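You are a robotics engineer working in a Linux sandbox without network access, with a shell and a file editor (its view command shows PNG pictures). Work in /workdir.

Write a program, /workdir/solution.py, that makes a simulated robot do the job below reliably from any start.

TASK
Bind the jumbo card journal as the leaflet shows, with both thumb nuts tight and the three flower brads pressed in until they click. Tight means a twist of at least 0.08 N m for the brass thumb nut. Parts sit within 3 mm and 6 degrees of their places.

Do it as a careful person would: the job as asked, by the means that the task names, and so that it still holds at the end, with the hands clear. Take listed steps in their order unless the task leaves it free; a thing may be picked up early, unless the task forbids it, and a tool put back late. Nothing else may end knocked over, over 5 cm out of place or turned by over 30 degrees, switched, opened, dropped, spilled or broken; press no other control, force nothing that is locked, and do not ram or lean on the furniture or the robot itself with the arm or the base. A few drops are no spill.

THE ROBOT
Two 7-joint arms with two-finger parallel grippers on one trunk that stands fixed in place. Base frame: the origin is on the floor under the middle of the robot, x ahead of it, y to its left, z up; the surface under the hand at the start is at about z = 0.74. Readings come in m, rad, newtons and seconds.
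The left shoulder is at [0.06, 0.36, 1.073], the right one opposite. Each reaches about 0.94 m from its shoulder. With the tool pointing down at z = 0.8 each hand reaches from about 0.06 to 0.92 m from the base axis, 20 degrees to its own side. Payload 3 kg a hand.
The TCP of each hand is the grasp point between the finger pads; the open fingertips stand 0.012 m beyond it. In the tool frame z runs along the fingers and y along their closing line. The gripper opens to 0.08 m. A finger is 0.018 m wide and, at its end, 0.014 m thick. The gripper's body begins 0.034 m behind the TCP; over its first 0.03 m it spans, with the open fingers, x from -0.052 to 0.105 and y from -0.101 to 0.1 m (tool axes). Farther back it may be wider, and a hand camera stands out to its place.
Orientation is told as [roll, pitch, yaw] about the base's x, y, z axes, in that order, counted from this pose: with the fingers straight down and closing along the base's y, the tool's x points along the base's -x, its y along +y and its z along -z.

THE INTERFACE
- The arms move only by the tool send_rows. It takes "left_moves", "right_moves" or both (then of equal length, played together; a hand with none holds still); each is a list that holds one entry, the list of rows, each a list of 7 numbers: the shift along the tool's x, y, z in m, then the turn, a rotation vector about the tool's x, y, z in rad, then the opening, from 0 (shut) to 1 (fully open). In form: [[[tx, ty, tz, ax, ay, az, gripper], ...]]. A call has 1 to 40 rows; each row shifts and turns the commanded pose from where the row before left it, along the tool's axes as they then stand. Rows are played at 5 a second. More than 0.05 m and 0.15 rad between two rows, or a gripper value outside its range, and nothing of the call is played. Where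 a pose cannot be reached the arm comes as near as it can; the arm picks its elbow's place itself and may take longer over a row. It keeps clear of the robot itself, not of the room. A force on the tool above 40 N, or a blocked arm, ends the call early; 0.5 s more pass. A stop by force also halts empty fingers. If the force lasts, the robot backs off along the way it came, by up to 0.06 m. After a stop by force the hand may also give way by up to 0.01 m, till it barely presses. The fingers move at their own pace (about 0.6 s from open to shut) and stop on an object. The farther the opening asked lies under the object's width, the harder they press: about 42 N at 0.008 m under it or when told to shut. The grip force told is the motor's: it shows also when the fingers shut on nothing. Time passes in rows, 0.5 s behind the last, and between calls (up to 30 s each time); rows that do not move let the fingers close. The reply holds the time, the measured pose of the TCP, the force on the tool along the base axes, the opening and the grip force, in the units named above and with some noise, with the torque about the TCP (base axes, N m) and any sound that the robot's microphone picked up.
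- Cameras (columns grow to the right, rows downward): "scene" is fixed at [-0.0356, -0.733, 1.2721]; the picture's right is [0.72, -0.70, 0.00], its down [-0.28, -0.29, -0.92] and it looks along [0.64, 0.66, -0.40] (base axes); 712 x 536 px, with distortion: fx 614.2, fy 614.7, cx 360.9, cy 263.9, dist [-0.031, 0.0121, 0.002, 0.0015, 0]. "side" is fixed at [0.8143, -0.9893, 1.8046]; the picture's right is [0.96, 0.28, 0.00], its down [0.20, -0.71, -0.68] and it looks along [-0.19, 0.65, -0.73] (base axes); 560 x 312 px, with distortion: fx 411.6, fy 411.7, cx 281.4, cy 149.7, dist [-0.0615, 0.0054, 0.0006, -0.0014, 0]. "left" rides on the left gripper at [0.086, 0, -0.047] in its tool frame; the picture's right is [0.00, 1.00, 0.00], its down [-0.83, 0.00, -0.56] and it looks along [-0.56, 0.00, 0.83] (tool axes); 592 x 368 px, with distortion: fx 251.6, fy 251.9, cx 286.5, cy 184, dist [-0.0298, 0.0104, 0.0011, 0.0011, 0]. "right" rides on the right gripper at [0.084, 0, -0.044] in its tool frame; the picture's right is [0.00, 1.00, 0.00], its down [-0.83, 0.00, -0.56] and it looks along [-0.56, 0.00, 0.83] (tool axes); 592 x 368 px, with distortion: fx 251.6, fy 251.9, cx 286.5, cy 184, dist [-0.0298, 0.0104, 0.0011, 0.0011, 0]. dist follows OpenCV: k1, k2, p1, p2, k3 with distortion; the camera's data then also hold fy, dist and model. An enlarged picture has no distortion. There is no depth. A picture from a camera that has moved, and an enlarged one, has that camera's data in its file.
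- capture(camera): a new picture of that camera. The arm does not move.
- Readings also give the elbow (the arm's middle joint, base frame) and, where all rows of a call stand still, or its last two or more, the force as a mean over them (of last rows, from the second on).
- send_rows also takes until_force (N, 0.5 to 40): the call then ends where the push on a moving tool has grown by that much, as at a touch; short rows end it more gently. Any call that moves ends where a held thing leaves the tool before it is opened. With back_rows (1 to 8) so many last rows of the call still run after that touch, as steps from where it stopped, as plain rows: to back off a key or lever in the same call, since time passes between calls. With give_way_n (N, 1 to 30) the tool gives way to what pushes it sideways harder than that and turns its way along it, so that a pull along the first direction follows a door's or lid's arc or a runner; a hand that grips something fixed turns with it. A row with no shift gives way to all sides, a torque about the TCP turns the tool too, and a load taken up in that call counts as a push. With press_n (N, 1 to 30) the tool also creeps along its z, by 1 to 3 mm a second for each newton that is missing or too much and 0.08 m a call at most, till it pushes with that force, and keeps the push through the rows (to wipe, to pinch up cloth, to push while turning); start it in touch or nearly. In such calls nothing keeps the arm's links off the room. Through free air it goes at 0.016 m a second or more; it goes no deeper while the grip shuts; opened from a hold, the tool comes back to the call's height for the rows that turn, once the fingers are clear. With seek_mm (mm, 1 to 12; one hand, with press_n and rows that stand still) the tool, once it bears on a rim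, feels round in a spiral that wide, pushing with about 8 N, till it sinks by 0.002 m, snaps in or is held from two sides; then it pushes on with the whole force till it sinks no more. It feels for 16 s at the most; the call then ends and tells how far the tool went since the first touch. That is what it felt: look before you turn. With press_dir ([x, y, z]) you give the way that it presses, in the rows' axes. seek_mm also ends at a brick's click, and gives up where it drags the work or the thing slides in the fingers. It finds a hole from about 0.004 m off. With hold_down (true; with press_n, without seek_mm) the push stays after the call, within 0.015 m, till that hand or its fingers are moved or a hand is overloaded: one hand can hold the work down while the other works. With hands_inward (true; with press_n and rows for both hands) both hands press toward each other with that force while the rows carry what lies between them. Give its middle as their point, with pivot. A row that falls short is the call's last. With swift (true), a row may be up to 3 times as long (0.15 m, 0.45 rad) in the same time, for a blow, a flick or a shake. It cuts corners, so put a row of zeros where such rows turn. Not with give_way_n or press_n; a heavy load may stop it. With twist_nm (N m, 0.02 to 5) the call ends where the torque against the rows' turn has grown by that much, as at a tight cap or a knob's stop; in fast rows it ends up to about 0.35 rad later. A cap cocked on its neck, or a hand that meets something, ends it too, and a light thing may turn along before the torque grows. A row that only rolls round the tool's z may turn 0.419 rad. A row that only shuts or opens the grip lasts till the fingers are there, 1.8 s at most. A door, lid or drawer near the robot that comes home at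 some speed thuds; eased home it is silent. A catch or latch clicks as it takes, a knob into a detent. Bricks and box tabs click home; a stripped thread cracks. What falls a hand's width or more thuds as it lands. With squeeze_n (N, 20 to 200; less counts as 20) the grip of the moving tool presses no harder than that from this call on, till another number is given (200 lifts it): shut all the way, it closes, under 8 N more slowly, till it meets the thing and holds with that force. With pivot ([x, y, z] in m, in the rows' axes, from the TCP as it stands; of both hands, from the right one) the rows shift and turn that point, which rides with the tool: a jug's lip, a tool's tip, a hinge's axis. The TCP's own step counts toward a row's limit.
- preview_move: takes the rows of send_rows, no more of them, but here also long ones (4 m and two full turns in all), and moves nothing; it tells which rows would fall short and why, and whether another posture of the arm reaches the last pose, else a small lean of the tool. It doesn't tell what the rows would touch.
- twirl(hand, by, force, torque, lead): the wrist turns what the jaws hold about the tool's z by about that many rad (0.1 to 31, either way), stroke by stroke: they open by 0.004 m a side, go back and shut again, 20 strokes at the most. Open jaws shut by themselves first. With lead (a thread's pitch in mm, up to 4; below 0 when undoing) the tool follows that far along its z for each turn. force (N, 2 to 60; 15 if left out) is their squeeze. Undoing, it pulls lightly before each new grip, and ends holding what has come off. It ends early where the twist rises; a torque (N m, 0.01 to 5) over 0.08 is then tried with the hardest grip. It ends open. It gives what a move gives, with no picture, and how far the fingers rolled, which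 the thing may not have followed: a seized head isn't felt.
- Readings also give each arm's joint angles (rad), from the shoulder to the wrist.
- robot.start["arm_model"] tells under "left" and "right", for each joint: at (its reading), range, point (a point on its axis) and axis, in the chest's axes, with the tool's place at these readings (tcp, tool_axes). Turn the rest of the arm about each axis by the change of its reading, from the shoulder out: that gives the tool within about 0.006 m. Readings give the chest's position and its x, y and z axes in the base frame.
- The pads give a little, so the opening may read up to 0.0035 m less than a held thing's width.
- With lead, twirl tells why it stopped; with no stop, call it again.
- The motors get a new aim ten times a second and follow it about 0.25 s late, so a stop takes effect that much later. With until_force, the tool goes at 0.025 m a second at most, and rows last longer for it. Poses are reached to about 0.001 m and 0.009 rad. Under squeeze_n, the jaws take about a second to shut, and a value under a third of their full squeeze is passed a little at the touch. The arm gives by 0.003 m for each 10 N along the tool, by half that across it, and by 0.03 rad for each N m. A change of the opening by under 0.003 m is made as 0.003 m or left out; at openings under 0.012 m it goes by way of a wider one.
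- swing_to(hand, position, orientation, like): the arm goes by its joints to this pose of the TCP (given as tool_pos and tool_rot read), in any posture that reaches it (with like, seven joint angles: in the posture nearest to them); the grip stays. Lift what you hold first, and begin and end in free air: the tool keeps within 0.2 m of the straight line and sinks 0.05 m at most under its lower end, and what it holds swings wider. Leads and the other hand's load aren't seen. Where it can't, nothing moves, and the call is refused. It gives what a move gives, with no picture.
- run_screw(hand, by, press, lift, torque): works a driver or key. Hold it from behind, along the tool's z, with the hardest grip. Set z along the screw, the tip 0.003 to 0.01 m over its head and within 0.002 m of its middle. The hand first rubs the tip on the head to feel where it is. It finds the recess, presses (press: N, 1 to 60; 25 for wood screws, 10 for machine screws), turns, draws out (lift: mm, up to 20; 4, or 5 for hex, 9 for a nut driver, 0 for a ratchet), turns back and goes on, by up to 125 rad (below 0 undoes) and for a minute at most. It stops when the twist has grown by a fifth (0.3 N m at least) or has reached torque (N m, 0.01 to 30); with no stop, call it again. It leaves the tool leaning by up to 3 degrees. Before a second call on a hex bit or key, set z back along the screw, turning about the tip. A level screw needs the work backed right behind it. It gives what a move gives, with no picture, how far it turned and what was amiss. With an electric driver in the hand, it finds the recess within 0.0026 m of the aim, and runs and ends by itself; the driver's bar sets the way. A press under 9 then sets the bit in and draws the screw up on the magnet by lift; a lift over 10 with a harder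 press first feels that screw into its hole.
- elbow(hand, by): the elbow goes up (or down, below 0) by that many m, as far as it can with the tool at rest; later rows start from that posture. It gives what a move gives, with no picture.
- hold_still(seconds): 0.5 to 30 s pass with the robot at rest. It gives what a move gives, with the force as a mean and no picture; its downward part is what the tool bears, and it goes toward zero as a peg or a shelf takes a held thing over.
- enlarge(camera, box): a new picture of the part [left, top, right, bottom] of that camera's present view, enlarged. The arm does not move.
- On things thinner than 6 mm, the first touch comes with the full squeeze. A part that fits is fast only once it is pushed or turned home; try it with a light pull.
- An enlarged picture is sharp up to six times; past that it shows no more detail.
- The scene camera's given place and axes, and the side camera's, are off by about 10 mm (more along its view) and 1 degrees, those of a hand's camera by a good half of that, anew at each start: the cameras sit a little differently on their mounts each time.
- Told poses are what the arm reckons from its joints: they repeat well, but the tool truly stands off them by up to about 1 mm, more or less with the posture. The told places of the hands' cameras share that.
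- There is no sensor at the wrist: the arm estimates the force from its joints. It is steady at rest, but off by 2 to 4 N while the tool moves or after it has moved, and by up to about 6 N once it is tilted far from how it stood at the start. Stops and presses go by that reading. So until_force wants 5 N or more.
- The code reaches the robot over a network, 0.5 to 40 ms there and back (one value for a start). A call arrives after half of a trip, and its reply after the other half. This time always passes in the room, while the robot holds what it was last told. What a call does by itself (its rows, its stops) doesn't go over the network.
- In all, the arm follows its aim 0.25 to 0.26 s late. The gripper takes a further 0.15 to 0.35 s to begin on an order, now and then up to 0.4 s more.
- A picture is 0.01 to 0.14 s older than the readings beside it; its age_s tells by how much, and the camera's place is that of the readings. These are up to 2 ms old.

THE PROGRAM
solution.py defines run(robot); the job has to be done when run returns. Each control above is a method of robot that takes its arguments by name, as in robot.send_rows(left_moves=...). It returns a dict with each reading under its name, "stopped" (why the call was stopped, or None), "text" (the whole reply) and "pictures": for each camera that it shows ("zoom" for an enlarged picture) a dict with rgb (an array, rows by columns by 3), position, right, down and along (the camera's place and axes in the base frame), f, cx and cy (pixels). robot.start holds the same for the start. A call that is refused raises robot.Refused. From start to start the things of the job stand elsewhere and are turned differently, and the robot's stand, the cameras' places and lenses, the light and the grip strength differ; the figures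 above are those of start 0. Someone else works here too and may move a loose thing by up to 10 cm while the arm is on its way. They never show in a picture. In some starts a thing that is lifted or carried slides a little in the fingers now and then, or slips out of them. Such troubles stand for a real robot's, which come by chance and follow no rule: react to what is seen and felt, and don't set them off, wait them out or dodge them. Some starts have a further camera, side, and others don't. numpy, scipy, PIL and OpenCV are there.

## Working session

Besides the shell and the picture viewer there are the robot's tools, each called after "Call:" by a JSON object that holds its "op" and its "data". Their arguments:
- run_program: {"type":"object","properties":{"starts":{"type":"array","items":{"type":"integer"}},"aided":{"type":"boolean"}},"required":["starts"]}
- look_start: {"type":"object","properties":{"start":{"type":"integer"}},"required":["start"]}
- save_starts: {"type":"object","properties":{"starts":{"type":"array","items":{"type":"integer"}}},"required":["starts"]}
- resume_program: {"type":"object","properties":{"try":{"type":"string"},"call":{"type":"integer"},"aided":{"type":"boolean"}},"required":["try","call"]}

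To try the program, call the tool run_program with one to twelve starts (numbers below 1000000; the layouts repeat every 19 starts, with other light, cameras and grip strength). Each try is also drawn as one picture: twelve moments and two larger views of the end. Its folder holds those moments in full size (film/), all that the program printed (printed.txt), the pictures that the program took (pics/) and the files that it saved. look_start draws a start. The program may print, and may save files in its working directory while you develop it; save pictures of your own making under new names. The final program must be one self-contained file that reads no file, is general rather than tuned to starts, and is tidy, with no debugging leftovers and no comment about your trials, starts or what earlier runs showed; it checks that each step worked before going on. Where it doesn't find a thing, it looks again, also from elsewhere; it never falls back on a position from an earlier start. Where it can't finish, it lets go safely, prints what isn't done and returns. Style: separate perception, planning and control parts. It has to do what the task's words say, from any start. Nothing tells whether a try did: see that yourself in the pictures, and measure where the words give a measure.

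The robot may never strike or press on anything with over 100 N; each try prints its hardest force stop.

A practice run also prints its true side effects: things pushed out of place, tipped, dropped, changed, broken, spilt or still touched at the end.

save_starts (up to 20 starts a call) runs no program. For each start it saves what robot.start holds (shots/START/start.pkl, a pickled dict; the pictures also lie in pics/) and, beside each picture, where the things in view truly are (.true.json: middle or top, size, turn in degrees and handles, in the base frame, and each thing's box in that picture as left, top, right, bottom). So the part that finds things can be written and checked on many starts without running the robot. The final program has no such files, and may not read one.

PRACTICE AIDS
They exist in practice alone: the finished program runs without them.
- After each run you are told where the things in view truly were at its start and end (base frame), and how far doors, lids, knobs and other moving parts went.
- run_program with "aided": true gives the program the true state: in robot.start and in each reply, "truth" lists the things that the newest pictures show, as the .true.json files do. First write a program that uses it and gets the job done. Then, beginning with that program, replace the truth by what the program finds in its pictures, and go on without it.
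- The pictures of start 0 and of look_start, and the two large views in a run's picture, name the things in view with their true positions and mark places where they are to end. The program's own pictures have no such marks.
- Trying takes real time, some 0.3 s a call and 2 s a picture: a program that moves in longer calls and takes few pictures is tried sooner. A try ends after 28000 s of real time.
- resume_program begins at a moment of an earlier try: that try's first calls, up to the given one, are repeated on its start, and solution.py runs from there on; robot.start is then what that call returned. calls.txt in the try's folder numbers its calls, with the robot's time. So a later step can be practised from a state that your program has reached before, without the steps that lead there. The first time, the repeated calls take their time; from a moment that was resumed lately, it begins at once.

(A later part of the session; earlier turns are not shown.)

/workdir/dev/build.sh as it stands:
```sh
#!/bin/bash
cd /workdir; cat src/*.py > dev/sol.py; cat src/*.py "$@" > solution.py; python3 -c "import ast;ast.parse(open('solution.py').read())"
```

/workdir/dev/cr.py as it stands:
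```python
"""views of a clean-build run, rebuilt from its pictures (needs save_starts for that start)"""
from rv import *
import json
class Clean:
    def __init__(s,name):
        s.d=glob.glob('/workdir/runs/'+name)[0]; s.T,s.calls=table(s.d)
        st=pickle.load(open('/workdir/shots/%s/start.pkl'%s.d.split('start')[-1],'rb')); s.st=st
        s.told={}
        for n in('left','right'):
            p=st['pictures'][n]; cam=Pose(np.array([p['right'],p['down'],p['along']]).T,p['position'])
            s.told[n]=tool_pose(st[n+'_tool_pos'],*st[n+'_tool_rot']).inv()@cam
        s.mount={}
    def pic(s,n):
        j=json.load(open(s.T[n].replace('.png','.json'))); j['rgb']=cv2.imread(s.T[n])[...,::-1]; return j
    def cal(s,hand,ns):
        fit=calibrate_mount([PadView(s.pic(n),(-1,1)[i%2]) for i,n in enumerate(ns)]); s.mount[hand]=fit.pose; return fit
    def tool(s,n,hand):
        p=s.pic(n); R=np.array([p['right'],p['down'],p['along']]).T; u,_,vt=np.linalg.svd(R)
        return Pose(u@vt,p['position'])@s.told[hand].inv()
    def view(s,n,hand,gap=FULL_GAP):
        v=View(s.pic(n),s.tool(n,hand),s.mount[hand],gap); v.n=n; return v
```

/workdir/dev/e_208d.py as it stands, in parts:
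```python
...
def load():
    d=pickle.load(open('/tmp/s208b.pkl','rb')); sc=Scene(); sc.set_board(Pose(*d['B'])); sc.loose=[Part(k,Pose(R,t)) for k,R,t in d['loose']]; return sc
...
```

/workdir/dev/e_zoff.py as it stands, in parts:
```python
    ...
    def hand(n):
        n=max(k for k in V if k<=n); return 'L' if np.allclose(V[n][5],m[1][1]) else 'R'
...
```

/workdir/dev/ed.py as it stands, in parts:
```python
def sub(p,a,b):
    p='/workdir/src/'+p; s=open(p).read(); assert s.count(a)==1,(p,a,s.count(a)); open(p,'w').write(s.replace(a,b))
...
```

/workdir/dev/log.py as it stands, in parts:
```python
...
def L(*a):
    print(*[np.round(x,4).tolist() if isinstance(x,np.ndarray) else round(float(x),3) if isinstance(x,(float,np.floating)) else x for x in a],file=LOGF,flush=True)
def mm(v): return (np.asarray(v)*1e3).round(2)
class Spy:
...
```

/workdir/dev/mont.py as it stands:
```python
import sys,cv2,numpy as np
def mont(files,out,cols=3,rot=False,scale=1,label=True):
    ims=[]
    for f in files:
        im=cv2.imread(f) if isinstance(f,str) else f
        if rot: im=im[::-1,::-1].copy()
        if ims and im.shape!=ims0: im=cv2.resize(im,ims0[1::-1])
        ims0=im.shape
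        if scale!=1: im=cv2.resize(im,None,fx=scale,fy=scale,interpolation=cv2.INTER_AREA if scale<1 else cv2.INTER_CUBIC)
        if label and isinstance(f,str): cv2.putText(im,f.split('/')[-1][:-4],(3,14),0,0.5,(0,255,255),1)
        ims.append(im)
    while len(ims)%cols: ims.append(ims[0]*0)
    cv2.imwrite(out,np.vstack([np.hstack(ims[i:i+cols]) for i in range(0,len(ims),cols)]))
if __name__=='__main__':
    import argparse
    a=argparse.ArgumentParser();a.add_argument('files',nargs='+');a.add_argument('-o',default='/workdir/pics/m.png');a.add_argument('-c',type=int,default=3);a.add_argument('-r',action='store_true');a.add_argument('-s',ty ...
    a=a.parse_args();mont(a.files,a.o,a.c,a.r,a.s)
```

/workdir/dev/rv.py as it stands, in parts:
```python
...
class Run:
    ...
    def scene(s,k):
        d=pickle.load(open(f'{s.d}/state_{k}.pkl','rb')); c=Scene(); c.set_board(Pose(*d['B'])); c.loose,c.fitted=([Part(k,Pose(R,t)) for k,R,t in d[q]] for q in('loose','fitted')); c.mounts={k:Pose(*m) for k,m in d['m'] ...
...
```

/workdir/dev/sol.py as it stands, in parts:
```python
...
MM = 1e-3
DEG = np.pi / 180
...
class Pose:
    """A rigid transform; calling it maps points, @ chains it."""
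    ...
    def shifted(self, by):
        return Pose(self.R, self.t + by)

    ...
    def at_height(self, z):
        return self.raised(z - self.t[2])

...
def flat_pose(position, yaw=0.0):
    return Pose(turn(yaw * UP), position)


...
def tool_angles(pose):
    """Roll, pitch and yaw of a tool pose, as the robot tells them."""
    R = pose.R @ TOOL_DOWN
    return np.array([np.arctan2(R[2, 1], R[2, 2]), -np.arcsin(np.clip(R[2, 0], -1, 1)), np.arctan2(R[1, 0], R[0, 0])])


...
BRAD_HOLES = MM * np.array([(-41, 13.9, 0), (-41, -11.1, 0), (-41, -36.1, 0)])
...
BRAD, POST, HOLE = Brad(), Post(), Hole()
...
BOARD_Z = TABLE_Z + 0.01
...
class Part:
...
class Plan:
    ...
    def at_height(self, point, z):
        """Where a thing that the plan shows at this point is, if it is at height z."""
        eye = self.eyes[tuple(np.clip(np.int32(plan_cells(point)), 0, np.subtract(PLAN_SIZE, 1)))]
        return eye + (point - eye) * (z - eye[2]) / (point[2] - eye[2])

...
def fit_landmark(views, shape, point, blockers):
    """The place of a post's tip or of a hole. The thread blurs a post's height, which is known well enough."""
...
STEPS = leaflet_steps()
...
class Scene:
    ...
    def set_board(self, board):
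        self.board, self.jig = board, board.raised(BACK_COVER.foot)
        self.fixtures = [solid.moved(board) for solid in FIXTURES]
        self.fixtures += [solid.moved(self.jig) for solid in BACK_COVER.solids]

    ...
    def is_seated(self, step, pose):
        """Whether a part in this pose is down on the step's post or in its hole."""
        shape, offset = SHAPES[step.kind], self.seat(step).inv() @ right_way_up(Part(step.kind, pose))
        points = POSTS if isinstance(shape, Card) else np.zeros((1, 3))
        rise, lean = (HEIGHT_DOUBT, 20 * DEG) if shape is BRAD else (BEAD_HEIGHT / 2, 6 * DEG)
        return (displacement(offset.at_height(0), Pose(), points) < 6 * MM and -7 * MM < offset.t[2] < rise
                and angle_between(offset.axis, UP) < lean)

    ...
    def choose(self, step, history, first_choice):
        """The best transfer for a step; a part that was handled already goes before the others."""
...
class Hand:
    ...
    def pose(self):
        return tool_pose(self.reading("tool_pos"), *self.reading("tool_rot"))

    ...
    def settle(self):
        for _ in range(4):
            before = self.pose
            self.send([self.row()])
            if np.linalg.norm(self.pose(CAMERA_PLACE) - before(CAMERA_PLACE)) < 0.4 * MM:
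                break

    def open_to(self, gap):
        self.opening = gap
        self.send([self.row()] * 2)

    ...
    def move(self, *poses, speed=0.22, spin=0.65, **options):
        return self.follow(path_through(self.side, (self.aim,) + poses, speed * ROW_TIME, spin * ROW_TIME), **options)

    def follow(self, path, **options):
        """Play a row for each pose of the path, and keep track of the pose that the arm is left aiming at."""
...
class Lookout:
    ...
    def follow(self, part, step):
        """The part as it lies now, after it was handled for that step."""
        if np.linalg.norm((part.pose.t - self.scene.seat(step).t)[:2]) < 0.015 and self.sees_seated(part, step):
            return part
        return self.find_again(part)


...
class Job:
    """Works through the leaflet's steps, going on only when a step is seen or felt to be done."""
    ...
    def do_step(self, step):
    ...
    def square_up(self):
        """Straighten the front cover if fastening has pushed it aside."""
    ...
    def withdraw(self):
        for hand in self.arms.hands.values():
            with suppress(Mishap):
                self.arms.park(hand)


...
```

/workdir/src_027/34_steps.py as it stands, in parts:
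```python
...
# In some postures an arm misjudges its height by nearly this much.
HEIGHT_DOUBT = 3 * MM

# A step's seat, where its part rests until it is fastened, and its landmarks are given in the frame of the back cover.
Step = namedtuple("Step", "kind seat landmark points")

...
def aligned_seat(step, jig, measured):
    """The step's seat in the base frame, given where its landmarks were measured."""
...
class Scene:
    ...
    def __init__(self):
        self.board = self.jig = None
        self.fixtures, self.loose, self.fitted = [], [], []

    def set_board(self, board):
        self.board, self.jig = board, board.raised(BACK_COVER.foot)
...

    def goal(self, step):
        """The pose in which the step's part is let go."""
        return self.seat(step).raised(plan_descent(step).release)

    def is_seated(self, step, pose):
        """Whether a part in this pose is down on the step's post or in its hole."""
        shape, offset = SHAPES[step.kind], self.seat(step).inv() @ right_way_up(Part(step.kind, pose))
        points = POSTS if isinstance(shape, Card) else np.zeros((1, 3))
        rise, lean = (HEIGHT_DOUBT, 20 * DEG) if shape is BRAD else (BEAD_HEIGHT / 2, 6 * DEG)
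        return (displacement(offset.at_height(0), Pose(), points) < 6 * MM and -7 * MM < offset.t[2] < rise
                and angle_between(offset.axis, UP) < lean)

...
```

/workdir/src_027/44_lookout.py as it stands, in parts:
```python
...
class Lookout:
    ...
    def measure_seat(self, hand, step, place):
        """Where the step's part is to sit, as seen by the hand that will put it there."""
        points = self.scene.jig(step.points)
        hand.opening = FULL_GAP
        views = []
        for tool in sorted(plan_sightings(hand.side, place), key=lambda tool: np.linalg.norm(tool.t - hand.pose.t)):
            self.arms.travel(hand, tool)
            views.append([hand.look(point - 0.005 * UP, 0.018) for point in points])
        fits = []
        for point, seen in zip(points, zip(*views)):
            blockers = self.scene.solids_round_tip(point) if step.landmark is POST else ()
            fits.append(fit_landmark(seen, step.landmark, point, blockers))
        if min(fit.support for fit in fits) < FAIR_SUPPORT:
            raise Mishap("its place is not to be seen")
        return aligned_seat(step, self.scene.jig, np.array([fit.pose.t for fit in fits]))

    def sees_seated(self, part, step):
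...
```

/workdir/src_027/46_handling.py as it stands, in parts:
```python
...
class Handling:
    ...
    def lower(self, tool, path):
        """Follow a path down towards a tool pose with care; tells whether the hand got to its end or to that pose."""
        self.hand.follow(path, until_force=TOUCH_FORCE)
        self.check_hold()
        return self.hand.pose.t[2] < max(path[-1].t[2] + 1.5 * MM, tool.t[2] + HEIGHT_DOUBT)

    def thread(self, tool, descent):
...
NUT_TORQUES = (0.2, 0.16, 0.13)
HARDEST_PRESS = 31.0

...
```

```bash
cd /workdir
cat > /tmp/e1.py <<'E'
from ed import *
sub('46_handling.py','''        return self.hand.pose.t[2] < max(path[-1].t[2] + 1.5 * MM, tool.t[2] + HEIGHT_DOUBT)
''','''        doubt = BRAD_DOUBT if self.shape is BRAD else HEIGHT_DOUBT
        return self.hand.pose.t[2] < max(path[-1].t[2] + 1.5 * MM, tool.t[2] + doubt)
''')
sub('46_handling.py','HARDEST_PRESS = 31.0','HARDEST_PRESS = 26.0')
sub('34_steps.py','''HEIGHT_DOUBT = 3 * MM
''','''HEIGHT_DOUBT = 3 * MM
# A brad that is higher than this over its measured seat stands on the rim of the hole.
BRAD_DOUBT = 1.6 * MM
''')
sub('34_steps.py','''        self.fixtures, self.loose, self.fitted = [], [], []
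''','''        self.fixtures, self.loose, self.fitted = [], [], []
        self.measured_rise = 0.0
''')
sub('34_steps.py','''    def goal(self, step):
''','''    def note_landmarks(self, step, measured):
        """The step's seat by its measured landmarks; how far that is over the expected seat is kept in mind."""
        seat = aligned_seat(step, self.jig, measured)
        self.measured_rise = seat.t[2] - self.seat(step).t[2]
        return seat

    def goal(self, step):
''')
sub('34_steps.py','''(HEIGHT_DOUBT, 20 * DEG) if shape is BRAD''','''(self.measured_rise + BRAD_DOUBT, 20 * DEG) if shape is BRAD''')
sub('44_lookout.py','''        return aligned_seat(step, self.scene.jig, np.array([fit.pose.t for fit in fits]))
''','''        return self.scene.note_landmarks(step, np.array([fit.pose.t for fit in fits]))
''')
E
dev/py /tmp/e1.py && dev/build.sh dev/log.py dev/spy.py && python3 dev/unused.py; diff -r src src_027; grep -n "def fit_landmark" -A22 src/26_fits.py; grep -n "def fit_on_seat" -A22 src/26_fits.py; sed -n 1,60p dev/rv.py
```

```text
def run
2278 lines; longest 122 ; >120: 12 >130: 0
diff -r src/34_steps.py src_027/34_steps.py
10,11d9
< # A brad that is higher than this over its measured seat stands on the rim of the hole.
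< BRAD_DOUBT = 1.6 * MM
72d69
<         self.measured_rise = 0.0
82,87d78
<     def note_landmarks(self, step, measured):
<         """The step's seat by its measured landmarks; how far that is over the expected seat is kept in mind."""
<         seat = aligned_seat(step, self.jig, measured)
<         self.measured_rise = seat.t[2] - self.seat(step).t[2]
<         return seat
< 
96c87
<         rise, lean = (self.measured_rise + BRAD_DOUBT, 20 * DEG) if shape is BRAD else (BEAD_HEIGHT / 2, 6 * DEG)
---
>         rise, lean = (HEIGHT_DOUBT, 20 * DEG) if shape is BRAD else (BEAD_HEIGHT / 2, 6 * DEG)
diff -r src/44_lookout.py src_027/44_lookout.py
157c157
<         return self.scene.note_landmarks(step, np.array([fit.pose.t for fit in fits]))
---
>         return aligned_seat(step, self.scene.jig, np.array([fit.pose.t for fit in fits]))
diff -r src/46_handling.py src_027/46_handling.py
94,95c94
<         doubt = BRAD_DOUBT if self.shape is BRAD else HEIGHT_DOUBT
<         return self.hand.pose.t[2] < max(path[-1].t[2] + 1.5 * MM, tool.t[2] + doubt)
---
>         return self.hand.pose.t[2] < max(path[-1].t[2] + 1.5 * MM, tool.t[2] + HEIGHT_DOUBT)
162c161
< HARDEST_PRESS = 26.0
---
> HARDEST_PRESS = 31.0
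50:def fit_landmark(views, shape, point, blockers):
51-    """The place of a post's tip or of a hole. The thread blurs a post's height, which is known well enough."""
52-    guesses = [Pose(t=point + 2 * MM * shift) for shift in nearest_first(range(-3, 4), range(-3, 4), (-0.6, 0, 0.6))]
53-    fit = best_fit(views, shape, guesses, 2 * MM, [0.003] * 3 + [1e-4] * 3, blockers, 0.1 * MM, 0.84)
54-    if shape is POST:
55-        return fit._replace(pose=fit.pose.at_height(np.clip(fit.pose.t[2], point[2], point[2] + MM)))
56-    return fit
57-
58-
59-def fit_on_seat(views, shape, seat, blockers):
60-    """The pose of a part that may sit higher or lower on its post, or in a hole that has shifted with the cover."""
61-    aside = (-2, 0, 2) if shape is BRAD else (0,)
62-    rises = 1.3 * np.arange(-5, 6) if shape is NUT else 1.9 * np.arange(-1, 3)
63-    guesses = [seat.shifted(MM * shift) for shift in nearest_first(aside, aside, rises)]
64-    return best_fit(views, shape, guesses, 2 * MM, [0.0004, 0.0004, 0.003] + [0.03] * 3, blockers,
65-                    enough=0.85 if shape is NUT else 0.8)
66-
67-
68-def features(view):
69-    """The pixels and descriptors of a view's distinctive points."""
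70-    found, descriptors = cv2.SIFT_create(contrastThreshold=0.02).detectAndCompute(view.rgb, None)
71-    return np.reshape([point.pt for point in found], (-1, 2)), descriptors if found else np.zeros((0, 128), np.float32)
72-
59:def fit_on_seat(views, shape, seat, blockers):
60-    """The pose of a part that may sit higher or lower on its post, or in a hole that has shifted with the cover."""
61-    aside = (-2, 0, 2) if shape is BRAD else (0,)
62-    rises = 1.3 * np.arange(-5, 6) if shape is NUT else 1.9 * np.arange(-1, 3)
63-    guesses = [seat.shifted(MM * shift) for shift in nearest_first(aside, aside, rises)]
64-    return best_fit(views, shape, guesses, 2 * MM, [0.0004, 0.0004, 0.003] + [0.03] * 3, blockers,
65-                    enough=0.85 if shape is NUT else 0.8)
66-
67-
68-def features(view):
69-    """The pixels and descriptors of a view's distinctive points."""
70-    found, descriptors = cv2.SIFT_create(contrastThreshold=0.02).detectAndCompute(view.rgb, None)
71-    return np.reshape([point.pt for point in found], (-1, 2)), descriptors if found else np.zeros((0, 128), np.float32)
72-
73-
74-class Likeness:
75-    """The print on a card's face, by which the card is known again however it has come to lie."""
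76-
77-    def __init__(self, views, part):
78-        self.shape, self.prints = part.shape, []
79-        for view in views:
80-            pixels, descriptors = features(view)
81-            eye, rays = part.pose.inv()(view.eye), view.rays(pixels) @ part.pose.R
"""load views and scenes of a logged run"""
import sys,pickle,glob; sys.path.insert(0,'/workdir/dev')
from sol import *
from pic import table
from mont import mont
class Run:
    def __init__(s,name):
        s.d=glob.glob('/workdir/runs/'+name)[0]; s.T,s.calls=table(s.d); s.V=pickle.load(open(s.d+'/views.pkl','rb'))
    def view(s,n):
        f,c,R,t,mR,mt,gap=s.V[n]; v=View(dict(rgb=cv2.imread(s.T[n])[...,::-1],f=f,cx=c[0],cy=c[1]),Pose(R,t),Pose(mR,mt),gap); v.n=n; return v
    def views(s,lo,hi): return [s.view(n) for n in sorted(s.V) if lo<=n<=hi and n in s.T]
    def scene(s,k):
        d=pickle.load(open(f'{s.d}/state_{k}.pkl','rb')); c=Scene(); c.set_board(Pose(*d['B'])); c.loose,c.fitted=([Part(k,Pose(R,t)) for k,R,t in d[q]] for q in('loose','fitted')); c.mounts={k:Pose(*m) for k,m in d['m'].items()}; return c
def draw(v,pts,col=(0,255,0),im=None):
    im=np.ascontiguousarray(v.rgb[...,::-1]) if im is None else im
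    for p in v.project(np.asarray(pts)[:,:3]):
        if np.abs(p).max()<3000: cv2.circle(im,(int(p[0]*4),int(p[1]*4)),5,col,-1,cv2.LINE_AA,2)
    return im
def show(ims,cols=3,s=0.7): mont([cv2.resize(cv2.resize(i,(592,368))[::-1,::-1],None,fx=s,fy=s,interpolation=cv2.INTER_AREA) for i in ims],'/workdir/pics/m.png',cols)
```

```bash
cd /workdir && cat > dev/e_rim.py <<'E'
from rv import *
import time
for name in sorted(glob.glob('/workdir/runs/026_start*')):
    r=Run(name.split('/')[-1]); out=[]
    for k in (17,18,19):
        sc=r.scene(k); st=STEPS[k]
        p=next(p for p in sc.loose if p.kind=='brad'); p.pose=sc.seat(st).shifted(MM*np.array([1.2,1.2,3]))
        t0=time.time(); assert not sc.is_seated(st,p.pose)
        t=sc.choose(st,[],p)
        out.append(t and (t.part is p,'LR'[t.grasp.side<0],t.final,(tool_angles(t.grasp.tool)/DEG).round().astype(int).tolist(),round(t.cost,1),round(time.time()-t0,1)))
    print(name[-3:],out)
E
timeout 550 dev/py dev/e_rim.py
```

```text
208 [(True, 'L', False, [0, 0, -75], np.float64(4.6), 0.5), (True, 'R', False, [0, 0, 45], np.float64(5.0), 2.9), (True, 'R', False, [0, 0, 75], np.float64(4.6), 0.4)]
212 [(True, 'L', False, [0, 0, -75], np.float64(4.8), 0.4), (True, 'R', False, [0, 0, 45], np.float64(5.0), 2.7), (True, 'R', False, [0, 0, 75], np.float64(4.6), 0.4)]
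224 [(True, 'L', False, [0, 0, -60], np.float64(4.6), 0.4), (True, 'L', False, [0, 7, -45], np.float64(5.2), 4.4), (True, 'R', False, [0, 0, 75], np.float64(4.6), 0.4)]
237 [(True, 'L', False, [0, 0, -75], np.float64(4.6), 0.4), (True, 'R', False, [0, 0, 45], np.float64(5.0), 2.7), (True, 'R', False, [0, 0, 75], np.float64(4.6), 0.4)]
238 [(True, 'L', False, [0, 0, -75], np.float64(4.8), 0.4), (True, 'R', False, [0, 0, 45], np.float64(5.0), 2.6), (True, 'R', False, [0, 0, 75], np.float64(4.6), 0.4)]
239 [(True, 'L', False, [0, 0, -74], np.float64(4.8), 0.4), (True, 'R', False, [0, 0, 46], np.float64(5.0), 2.5), (True, 'R', False, [0, 0, 76], np.float64(4.6), 0.4)]
240 [(True, 'L', False, [0, 0, -75], np.float64(4.8), 0.4), (True, 'R', False, [0, 0, 45], np.float64(5.0), 2.5), (True, 'R', False, [0, 0, 75], np.float64(4.6), 0.3)]
241 [(True, 'L', False, [0, 0, -75], np.float64(4.8), 0.4), (True, 'R', False, [0, 0, 45], np.float64(5.0), 2.6), (True, 'R', False, [0, 0, 75], np.float64(4.6), 0.4)]
242 [(True, 'L', False, [0, 0, -75], np.float64(4.6), 0.4), (True, 'R', False, [0, 0, 45], np.float64(5.0), 2.4), (True, 'R', False, [0, 0, 75], np.float64(4.6), 0.3)]
243 [(True, 'L', False, [0, 0, -75], np.float64(4.8), 0.3), (True, 'L', False, [0, 7, -45], np.float64(5.2), 4.1), (True, 'R', False, [0, 0, 75], np.float64(4.6), 0.3)]
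244 [(True, 'L', False, [0, 0, -60], np.float64(4.6), 0.3), (True, 'L', False, [0, 7, -45], np.float64(5.2), 4.8), (True, 'R', False, [0, 0, 75], np.float64(4.6), 0.3)]
245 [(True, 'L', False, [0, 0, -75], np.float64(4.8), 0.4), (True, 'R', False, [0, 0, 45], np.float64(5.0), 2.6), (True, 'R', False, [0, 0, 75], np.float64(4.6), 0.4)]
```

```bash
cd /workdir && grep -l "027_start256" /tmp/*.py dev/*.py 2>/dev/null; ls shots/256 2>/dev/null; sed -n 1,30p runs/027_start256/calls.txt | tr '\n' ';'; python3 - <<'E'
import json,glob
for f in glob.glob('/workdir/shots/256/pics/*scene*.true.json'):
    d=json.load(open(f)); 
    for t in (d if isinstance(d,list) else d.get('things',d)):
        s=json.dumps(t)
        if 'cover' in s or 'board' in s or 'jig' in s: print(s[:260])
E
grep -n "^Grasp\|^Transfer\|^class Grasp" -A6 src/32_grasps.py | head -50; tail -3 runs/027_start256/calls.txt
```

```text
/tmp/d.py
/tmp/f.py
dev/e_256.py
pics
start.pkl
1 0.0 s capture;2 0.1 s capture;3 0.1 s enlarge;4 0.1 s enlarge;5 0.1 s enlarge;6 0.1 s enlarge;7 2.9 s send_rows;8 3.5 s send_rows;9 3.5 s enlarge;10 3.6 s enlarge;11 3.6 s enlarge;12 3.6 s enlarge;13 3.7 s enlarge;14 3.7 s enlarge;15 3.8 s enlarge;16 3.8 s enlarge;17 5.5 s send_rows;18 6.2 s send_rows;19 6.2 s enlarge;20 6.2 s enlarge;21 6.3 s enlarge;22 6.3 s enlarge;23 8.7 s send_rows;24 9.4 s send_rows;25 9.4 s enlarge;26 9.4 s enlarge;27 9.4 s enlarge;28 9.4 s enlarge;29 9.4 s enlarge;30 9.4 s enlarge;{"name": "front cover", "centre": [0.737, -0.13, 0.764], "size": [0.108, 0.13, 0.011], "yaw": -90.0, "tilt": 0, "foot_top_z": [0.758, 0.769], "box": [217, 217, 306, 252]}
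13:Grasp = namedtuple("Grasp", "side tool held width opening cost")
14-Option = namedtuple("Option", "cost least_more final side attitude width")
15:Transfer = namedtuple("Transfer", "part grasp place final cost")
16-
17-
18-def right_way_up(part):
19-    if part.shape.reversible and part.pose.axis[2] < 0:
20-        return Pose(frame_about(-part.pose.axis), part.pose.t)
21-    return part.pose
1191 1436.1 s enlarge
1192 1440.1 s send_rows
1193 1440.8 s send_rows
```

```bash
cd /workdir && cat /tmp/f.py; echo ------; cat /tmp/d.py; python3 - <<'E'
import json,glob
for f in glob.glob('/workdir/shots/256/pics/*scene*.true.json'):
    d=json.load(open(f)); 
    for t in (d if isinstance(d,list) else d.get('things',d)):
        print(t['name'],t.get('centre'),t.get('yaw'),t.get('tilt'),end='; ')
E
cat runs/027_start256/printed.txt
```

```text
from cr import *
import re
np.set_printoptions(precision=2,suppress=True)
r=Clean('027_start256'); print([n for n in r.calls if n<30],[n for n in r.calls if 1020<n<1050])
c=[n for n in r.calls if n<27]; f=r.cal('right',[c[-6],c[-5],c[-2],c[-1]]); print(f.pose.t*1e3,f.support)
ns=[n for n in r.calls if 1022<n<1034]; vs=[r.view(n,'right') for n in ns]
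h=fit_landmark(vs,HOLE,np.array([0.624,0.034,0.8058]),()); print('hole',h.pose.t*1e3,h.support)
seat=Pose(t=h.pose.t+5*MM*UP); v=r.view(1049,'right',0.02); f=fit_on_seat([v],BRAD,seat,()); print('brad',f.pose.t*1e3,(f.pose.t-seat.t)*1e3,angle_between(f.pose.axis,UP)/DEG,f.support)
for n in (1041,1043,1045):
    w=View(r.pic(n),Pose(),r.mount['right'],0.0146); g=fit_in_hand([w],BRAD,Pose(TOOL_DOWN,(0,0,7.5*MM))); print(n,'tip',(r.tool(n,'right')@g.pose)(-9*MM*UP)*1e3,g.pose.t*1e3,g.support)
A=[]
for d in sorted(glob.glob('/workdir/runs/01[79]_*')+glob.glob('/workdir/runs/02[36]_*')):
    for blk in open(d+'/log.txt').read().split('STEP ')[18:]:
        s=re.findall(r'seat (\[.*?\]) z ([\d.]+) ([\d.]+)',blk); p=re.findall(r'press \[.*, (.*?)\] (.*)',blk)
        if s and p: A.append([*eval(s[-1][0]),float(s[-1][1]),len(p),float(p[0][0]),float(p[0][1]),float(p[-1][0]),float(p[-1][1])])
A=np.array(A); print(len(A)); print(np.percentile(A,[0,2,25,50,75,98,100],axis=0)); print(A[A[:,4]>1]); print(A[A[:,2]>0.1])
------
from rv import *
T,_=table('/workdir/runs/027_start256'); Z=sorted(glob.glob('/workdir/runs/029_start256/pics/*zoom.png'))[-4:]
fs=[T[k] for k in sorted(T) if 1043<=k<=1050]+[Z[0],Z[2],Z[3]]
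print(fs)
show([cv2.imread(f) for f in fs[-6:]],3,0.9)
brown spacer bead [0.629, -0.094, 0.754] -76.0 0; brown spacer bead [0.56, 0.043, 0.754] 169.0 0; green fern page [0.593, 0.165, 0.755] -90.0 0; white spacer bead [0.759, 0.045, 0.754] 44.0 0; white spacer bead [0.384, -0.237, 0.744] -22.0 0; pink aster page [0.728, 0.327, 0.755] 83.0 0; brown spacer bead [0.691, -0.358, 0.748] -16.0 49; brown spacer bead [0.473, 0.047, 0.744] -50.0 0; yellow daisy page [0.569, 0.331, 0.755] -169.0 0; white spacer bead [0.623, -0.147, 0.754] 38.0 0; white spacer bead [0.502, 0.192, 0.747] -83.0 90; blue finch page [0.737, 0.165, 0.755] -90.0 0; brown spacer bead [0.571, -0.282, 0.754] -14.0 0; brown spacer bead [0.46, 0.008, 0.744] 54.0 0; front cover [0.737, -0.13, 0.764] -90.0 0; brass thumb nut [0.683, -0.238, 0.757] 33.0 0; brad: it no longer lies where it was seen.
brad: it no longer lies where it was seen.
The journal is bound: both nuts are tight and the three brads have clicked.
```

```bash
cd /workdir && cat > /tmp/g.py <<'E'
from cr import *
np.set_printoptions(precision=2,suppress=True)
r=Clean('027_start256')
c=[n for n in r.calls if n<27]; print(c)
fr=r.cal('right',[c[-6],c[-5],c[-2],c[-1]]); print(fr.pose.t*1e3,fr.support)
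for ns in ([15,16,21,22],):
    fr2=r.cal('right',ns); print(ns,fr2.pose.t*1e3,fr2.support)
if fr2.support<fr.support: r.mount['right']=fr.pose
fl=r.cal('left',[5,6,11,12]); print(fl.pose.t*1e3,fl.support)
ns=[n for n in r.calls if 1022<n<1034]; vs=[r.view(n,'right') for n in ns]
h=fit_landmark(vs,HOLE,np.array([0.624,0.034,0.8058]),()); print('hole',h.pose.t*1e3,h.support)
pickle.dump(dict(m={1:(r.mount['left'].R,r.mount['left'].t),-1:(r.mount['right'].R,r.mount['right'].t)},hole=h.pose.t),open('/tmp/s256.pkl','wb'))
open('/workdir/dev/t_rim.py','w').write('''

_M=%r
_HOLE=np.array(%r)
def run(robot):
    _R[0]=r=Spy(robot); job=Job(r); sc=job.scene
    try:
        for k,h in job.arms.hands.items(): h.mount=Pose(np.array(_M[k][0]),np.array(_M[k][1]))
        sc.set_board(flat_pose(np.r_[(_HOLE-BRAD_HOLES[0])[:2],BOARD_Z],0.0))
        sc.fitted=[Part(s.kind,sc.seat(s)) for s in STEPS[:17]]
        st=STEPS[17]; seat=sc.note_landmarks(st,_HOLE[None]); L('rise',sc.measured_rise)
        h=job.arms.hands[-1]; h.opening=0.0; h.move(h.pose.at_height(0.857),speed=0.06); h.open_to(0.02); h.move(h.pose.at_height(0.85)); h.settle()
        part=job.lookout.follow(Part('brad',seat),st); L('followed',part and mm(part.pose.t-seat.t),part and sc.is_seated(st,part.pose))
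        job.do_step(st)
        for st,off in ((STEPS[18],(1.7,0,0)),(STEPS[19],(-1.0,1.4,0))):
            f=job.lookout.measure_seat; offs=[np.array(off)*MM]
            job.lookout.measure_seat=lambda *a:f(*a).shifted(offs.pop() if offs else np.zeros(3))
            job.do_step(st); job.lookout.measure_seat=f
        job.square_up(); job.withdraw(); print('done')
    except Exception: L('CRASH',traceback.format_exc()); print('CRASH')
    pickle.dump(_VIEWS,open('views.pkl','wb'))
'''%({k:(r.mount[n].R.tolist(),r.mount[n].t.tolist()) for k,n in((1,'left'),(-1,'right'))},h.pose.t.tolist()))
E
dev/py /tmp/g.py && dev/build.sh dev/log.py dev/spy.py dev/t_rim.py
```

```text
[1, 2, 3, 4, 5, 6, 9, 10, 11, 12, 13, 14, 15, 16, 19, 20, 21, 22, 25, 26]
[ 90.03   3.84 -43.7 ] 1.0
[15, 16, 21, 22] [ 89.99   4.08 -43.7 ] 0.9885277
[ 84.61  -3.28 -48.78] 1.0
hole [622.82  35.53 805.51] 1.0
```

Call:
{"op": "resume_program", "data": {"try": "027_start256", "call": 1052, "aided": true}}

```text
start 256: the program ran to its end; ended at 1581 s after 297 calls; force stops 0; side effects: none; picture: runs/031_start256/film.png
truly, at the start (base frame, m): brown spacer bead middle [0.629, -0.094, 0.754], turned -76.0 degrees; brown spacer bead middle [0.56, 0.043, 0.754], turned 169.0 degrees; green fern page middle [0.593, 0.165, 0.755], turned -90.0 degrees; white spacer bead middle [0.759, 0.045, 0.754], turned 44.0 degrees; white spacer bead middle [0.384, -0.237, 0.744], turned -22.0 degrees; pink aster page middle [0.728, 0.327, 0.755], turned 83.0 degrees; brown spacer bead middle [0.691, -0.358, 0.748], turned -16.0 degrees; brown spacer bead middle [0.473, 0.047, 0.744], turned -50.0 degrees; yellow daisy page middle [0.569, 0.331, 0.755], turned -169.0 degrees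; white spacer bead middle [0.623, -0.147, 0.754], turned 38.0 degrees; white spacer bead middle [0.502, 0.192, 0.747], turned -83.0 degrees; blue finch page middle [0.737, 0.165, 0.755], turned -90.0 degrees; brown spacer bead middle [0.571, -0.282, 0.754], turned -14.0 degrees; brown spacer bead middle [0.46, 0.008, 0.744], turned 54.0 degrees; front cover middle [0.737, -0.13, 0.764], turned -90.0 degrees; brass thumb nut middle [0.683, -0.238, 0.757], turned 33.0 degrees
truly, at the end (base frame, m): brown spacer bead middle [0.701, 0.063, 0.778], turned -30.0 degrees; brown spacer bead middle [0.701, 0.062, 0.757], turned 131.0 degrees; green fern page middle [0.664, 0.021, 0.767], turned -91.0 degrees; white spacer bead middle [0.701, 0.063, 0.767], turned 171.0 degrees; white spacer bead middle [0.701, 0.063, 0.788], turned -50.0 degrees; pink aster page middle [0.664, 0.021, 0.777], turned -91.0 degrees; brown spacer bead middle [0.629, 0.063, 0.757], turned -7.0 degrees; yellow daisy page middle [0.664, 0.021, 0.787], turned -91.0 degrees; white spacer bead middle [0.629, 0.064, 0.767], turned 97.0 degrees; blue finch page middle [0.664, 0.021, 0.798], turned -90.0 degrees; brown spacer bead middle [0.701, 0.063, 0.799], turned 4.0 degrees; brown spacer bead middle [0.629, 0.063, 0.778], turned 112.0 degrees; front cover middle [0.665, 0.021, 0.809], turned -90.0 degrees; brass thumb nut middle [0.701, 0.062, 0.814], turned 6.0 degrees; brass thumb nut middle [0.629, 0.063, 0.814], turned 2.0 degrees; flower brad middle [0.623, -0.015, 0.806], turned 113.0 degrees
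done
```

```bash
cd /workdir; cut -c1-170 runs/031_start256/log.txt; cat runs/031_start256/printed.txt
```

```text
rise -0.0
  seat [0.39, -2.36, -3.13] z 807.4 2.4 s0.63/59 @7
  seat [-0.01, -1.88, -0.55] z 810.0 1.5 s0.39/231 @17
 found brad [0.618, 0.028, 0.813] 39.1 @27
followed [-5.3, -7.52, 2.56] False
STEP 17 brad @27 t1304 w1.0
 try [0.618, 0.028, 0.813] 39.1 R stage [0, 0, 53] [0, 39, 43] c4.6 @27 t1304 w1.0
  below [0.59, 0.4, -0.25] s0.94/77 @30
  shut 14.6 [0.38, 0.48, -0.02]
  inhand [1.16, 0.0, 7.26] d [1.16, 0.0, -0.24] [0.7, 0.8, 0.2] s1.00/56 @34
  lower True [0.37, 0.07, 1.11] [-0.1, -2.0, 4.8] gap 14.6
 found brad [0.436, -0.003, 0.747] 39.0 @49
 try [0.436, -0.003, 0.747] 39.0 L final [0, 37, -144] [0, -2, -75] c1.3 @49 t1332 w1.5
  mark [-0.15, 0.15, 0.22] s1.00/84 @61
  below [-0.43, 0.64, -0.12] s1.00/77 @65
  shut 14.6 [0.44, 0.1, 0.84]
  inhand [-2.96, 0.01, 8.03] d [-0.96, 0.01, 0.53] [0.0, -0.1, 0.0] s0.95/57 @71
  inhand [-2.82, -0.04, 7.88] d [0.15, -0.04, -0.15] [0.3, -0.4, -0.0] s0.98/57 @73
  lower True [0.71, 0.19, 0.38] [-1.2, 1.8, -0.8] gap 14.6
  inhand [-2.08, -0.08, 7.42] d [0.74, -0.04, -0.46] [0.1, 0.1, 0.0] s0.94/57 @75
  lower True [0.71, 0.19, 0.38] [-1.3, 1.8, -0.7] gap 14.6
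  seat [0.69, 0.09, -0.61] z 810.4 0.2 s0.99/76 @79
   # 82 send_rows {'until_force': 26.0} {'heard': 'snap'}
  press [0.63, 0.12, 4.89] 12.9
STEP 18 brad @83 t1377 w3.0
SURVEY @83 t1377 w3.0
 found brad [0.55, -0.151, 0.757] 40.2 @132
 try [0.55, -0.151, 0.757] 40.2 R final [0, 37, 15] [0, -3, 45] c1.3 @132 t1408 w3.5
  mark [-0.09, -1.77, -0.17] s1.00/84 @141
  below [0.47, -0.18, 0.03] s1.00/75 @144
  shut 14.6 [0.27, 0.13, 0.2]
  inhand [-4.11, -0.04, 8.02] d [-0.11, -0.04, 0.52] [0.4, -0.5, -0.0] s0.96/59 @150
  inhand [-3.83, -0.02, 7.83] d [0.28, 0.02, -0.18] [-0.1, -0.3, 0.0] s0.97/59 @152
  lower True [0.28, -0.52, 0.3] [0.0, 1.0, 0.3] gap 14.6
  inhand [-3.53, -0.01, 7.73] d [0.3, 0.01, -0.1] [0.1, 0.5, -0.0] s0.97/60 @154
  lower True [0.28, -0.52, 0.3] [-0.1, 0.8, 0.3] gap 14.6
  seat [0.2, -0.37, -0.6] z 810.0 0.4 s0.89/76 @158
   # 161 send_rows {'until_force': 26.0} {'heard': 'snap'}
  press [0.57, -0.5, 4.67] 7.6
STEP 19 brad @162 t1444 w4.9
SURVEY @162 t1444 w4.9
 found brad [0.501, -0.157, 0.748] 93.5 @210
 try [0.501, -0.157, 0.748] 93.5 R stage [0, -30, 3] [0, 49, 66] c7.7 @210 t1475 w5.4
  below [-0.18, -0.32, 0.47] s0.99/78 @213
  shut 14.6 [0.09, -0.53, -0.14]
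  inhand [-0.3, -0.03, 8.33] d [-0.3, -0.03, 0.08] [0.1, -0.8, 0.0] s1.00/63 @217
  lower True [-0.24, -0.14, 0.19] [2.0, -1.6, -1.1] gap 14.6
 found brad [0.438, -0.003, 0.747] 39.5 @233
 try [0.438, -0.003, 0.747] 39.5 L final [0, 37, -113] [0, -3, -75] c1.0 @233 t1506 w5.8
  mark [2.24, -0.61, -0.55] s1.00/84 @245
  below [0.02, 0.46, -0.22] s0.99/76 @249
  shut 14.6 [0.07, -0.15, 1.53]
  inhand [-0.59, 0.01, 9.42] d [-0.59, 0.01, 1.17] [0.9, 0.1, -0.0] s0.96/57 @256
  inhand [-0.72, 0.01, 9.5] d [-0.13, 0.0, 0.08] [0.1, -0.1, 0.0] s0.96/57 @258
  lower True [0.3, -0.48, 0.3] [-0.6, -0.1, -0.2] gap 14.6
  inhand [-0.0, -0.01, 9.12] d [0.71, -0.03, -0.38] [0.0, 0.5, 0.0] s0.96/57 @260
  lower True [0.3, -0.38, 0.3] [-0.5, -0.2, -0.1] gap 14.6
  seat [-0.05, -0.56, 0.38] z 810.6 0.3 s0.97/76 @264
   # 267 send_rows {'until_force': 26.0} {'heard': 'snap'}
  press [0.09, -0.86, 3.68] 9.1
SQUARE @268 t1550 w7.5
  lying [1.65, -0.64, -0.85] 0.5 s0.92/416 @277
  straighten [1.65, -0.64, 0.0] -0.174 @277 t1558 w7.6
  shut 39.2 [-0.35, -0.09, -0.4]
  guesses 4 [0.665, 0.021, 0.805] 0.4
  lying [0.5, -0.54, -0.59] 0.4 s0.92/417 @294
done
```

```bash
cd /workdir && dev/build.sh dev/log.py dev/spy.py && (timeout 280 dev/py dev/mock.py 0 1 0.05 2>&1 | tail -4 | cut -c1-200; timeout 280 dev/py dev/mock.py 9 2 0.05 2>&1 | tail -4 | cut -c1-200)
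```

```text
brown bead: it slipped out of the fingers.
pink page: it slipped out of the fingers.
The journal is bound: both nuts are tight and the three brads have clicked.
0 robot s 1046 cpu 22
brown bead: it slipped out of the fingers.
nut: it slipped out of the fingers.
The journal is bound: both nuts are tight and the three brads have clicked.
9 robot s 1094 cpu 47
```

```bash
cd /workdir && dev/build.sh && python3 dev/unused.py; python3 -m py_compile solution.py && echo compiled; sed -n 1,40p solution.py; grep -n "#" solution.py | grep -v "# ---" ; grep -n -i "open(\|pickle\|truth\|print(\|sleep" solution.py
```

```text
def run
2278 lines; longest 122 ; >120: 12 >130: 0
compiled
"""Bind the jumbo card journal: stack beads and pages on the posts, fit the cover, the nuts and the brads."""

from collections import Counter, namedtuple
from contextlib import suppress
from dataclasses import dataclass
from functools import cached_property, lru_cache
from itertools import product

import cv2
import numpy as np
from scipy.spatial.transform import Rotation

# ----------------------------------------------------------------------------
# Dimensions of the robot and of the kit (metres, radians)
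# ----------------------------------------------------------------------------

MM = 1e-3
DEG = np.pi / 180
UP = np.array([0.0, 0.0, 1.0])
TABLE_Z = 0.74

TOOL_DOWN = np.diag([-1.0, 1.0, -1.0])
SHOULDER = np.array([0.06, 0.36, 1.073])
FULL_GAP = 0.08
FINGERTIP = 0.012
CAMERA_PLACE = np.array([85.8, 0.0, -47.5]) * MM
CAMERA_TILT = 0.5977
# Outline of a finger pad as the hand camera sees it: tool x, depth behind the gripping face, tool z.
PAD_OUTLINE = MM * np.array([
    (9.27, 7.8, -6.32), (9.16, 9.32, -6.04), (9.01, 9.39, 8.05), (7.5, 8.25, 10.7), (7.03, 0, 10.88),
    (5.0, 0, 11.7), (2.42, 0, 11.82), (-0.5, 1.3, 11.93), (-2.2, 0, 11.84), (-5.42, 0, 11.57),
    (-7.92, 0, 9.79), (-8.7, 0, 5.5), (-8.3, 1.39, 3.0), (-8.55, 0, 0.8), (-8.43, 0, -5.66), (-8.38, 8.23, -5.92)])


# ----------------------------------------------------------------------------
# Geometry
# ----------------------------------------------------------------------------

def unit(v):
    v = np.asarray(v, float)
14:# Dimensions of the robot and of the kit (metres, radians)
28:# Outline of a finger pad as the hand camera sees it: tool x, depth behind the gripping face, tool z.
36:# Geometry
212:# An outline is an array of rows: x, y, z of a point on an edge, then the edge's direction.
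246:# Models of the hand and of the kit (sizes in millimetres)
374:# The work board has its origin in the middle of its upper face, under the jig.
389:# Hues as log(red / green) and log(blue / green), against the grey of the table.
409:# Perception: pictures and model fitting
584:# Perception: the whole table from above
754:# Perception: small parts from close by
882:# Perception: things whose poses are roughly known
1004:# Planning: reach, routes and viewpoints
1138:# Planning: grasps and places
1323:# Planning: the leaflet's steps and what is known of the table
1329:# In some postures an arm misjudges its height by nearly this much.
1331:# A brad that is higher than this over its measured seat stands on the rim of the hole.
1334:# A step's seat, where its part rests until it is fastened, and its landmarks are given in the frame of the back cover.
1352:# Heights over a part's seat: where its foot meets the post or hole, between which it may catch, where it is let go.
1496:# Control: one arm with its gripper and camera
1655:# Control: both arms in the scene
1708:# Control: looking for things
1712:# Rounds of camera stations: x, distance from the middle, pitch.
1890:# Control: handling a part
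2042:# Control: fastening
2048:# A weak grip slips before the first of these torques; all of them are well over what counts as tight.
2140:# The job
2168:            print(f"{transfer.part.kind}: {trouble}.")
2273:        print("The journal is bound: both nuts are tight and the three brads have clicked.")
2276:        print(f"Stopped ({trouble}). Not done: {undone}.")
```

```bash
cd /workdir && cp solution.py dev/solution_032.py && cp -r src src_032
```

```text
(no output)
```

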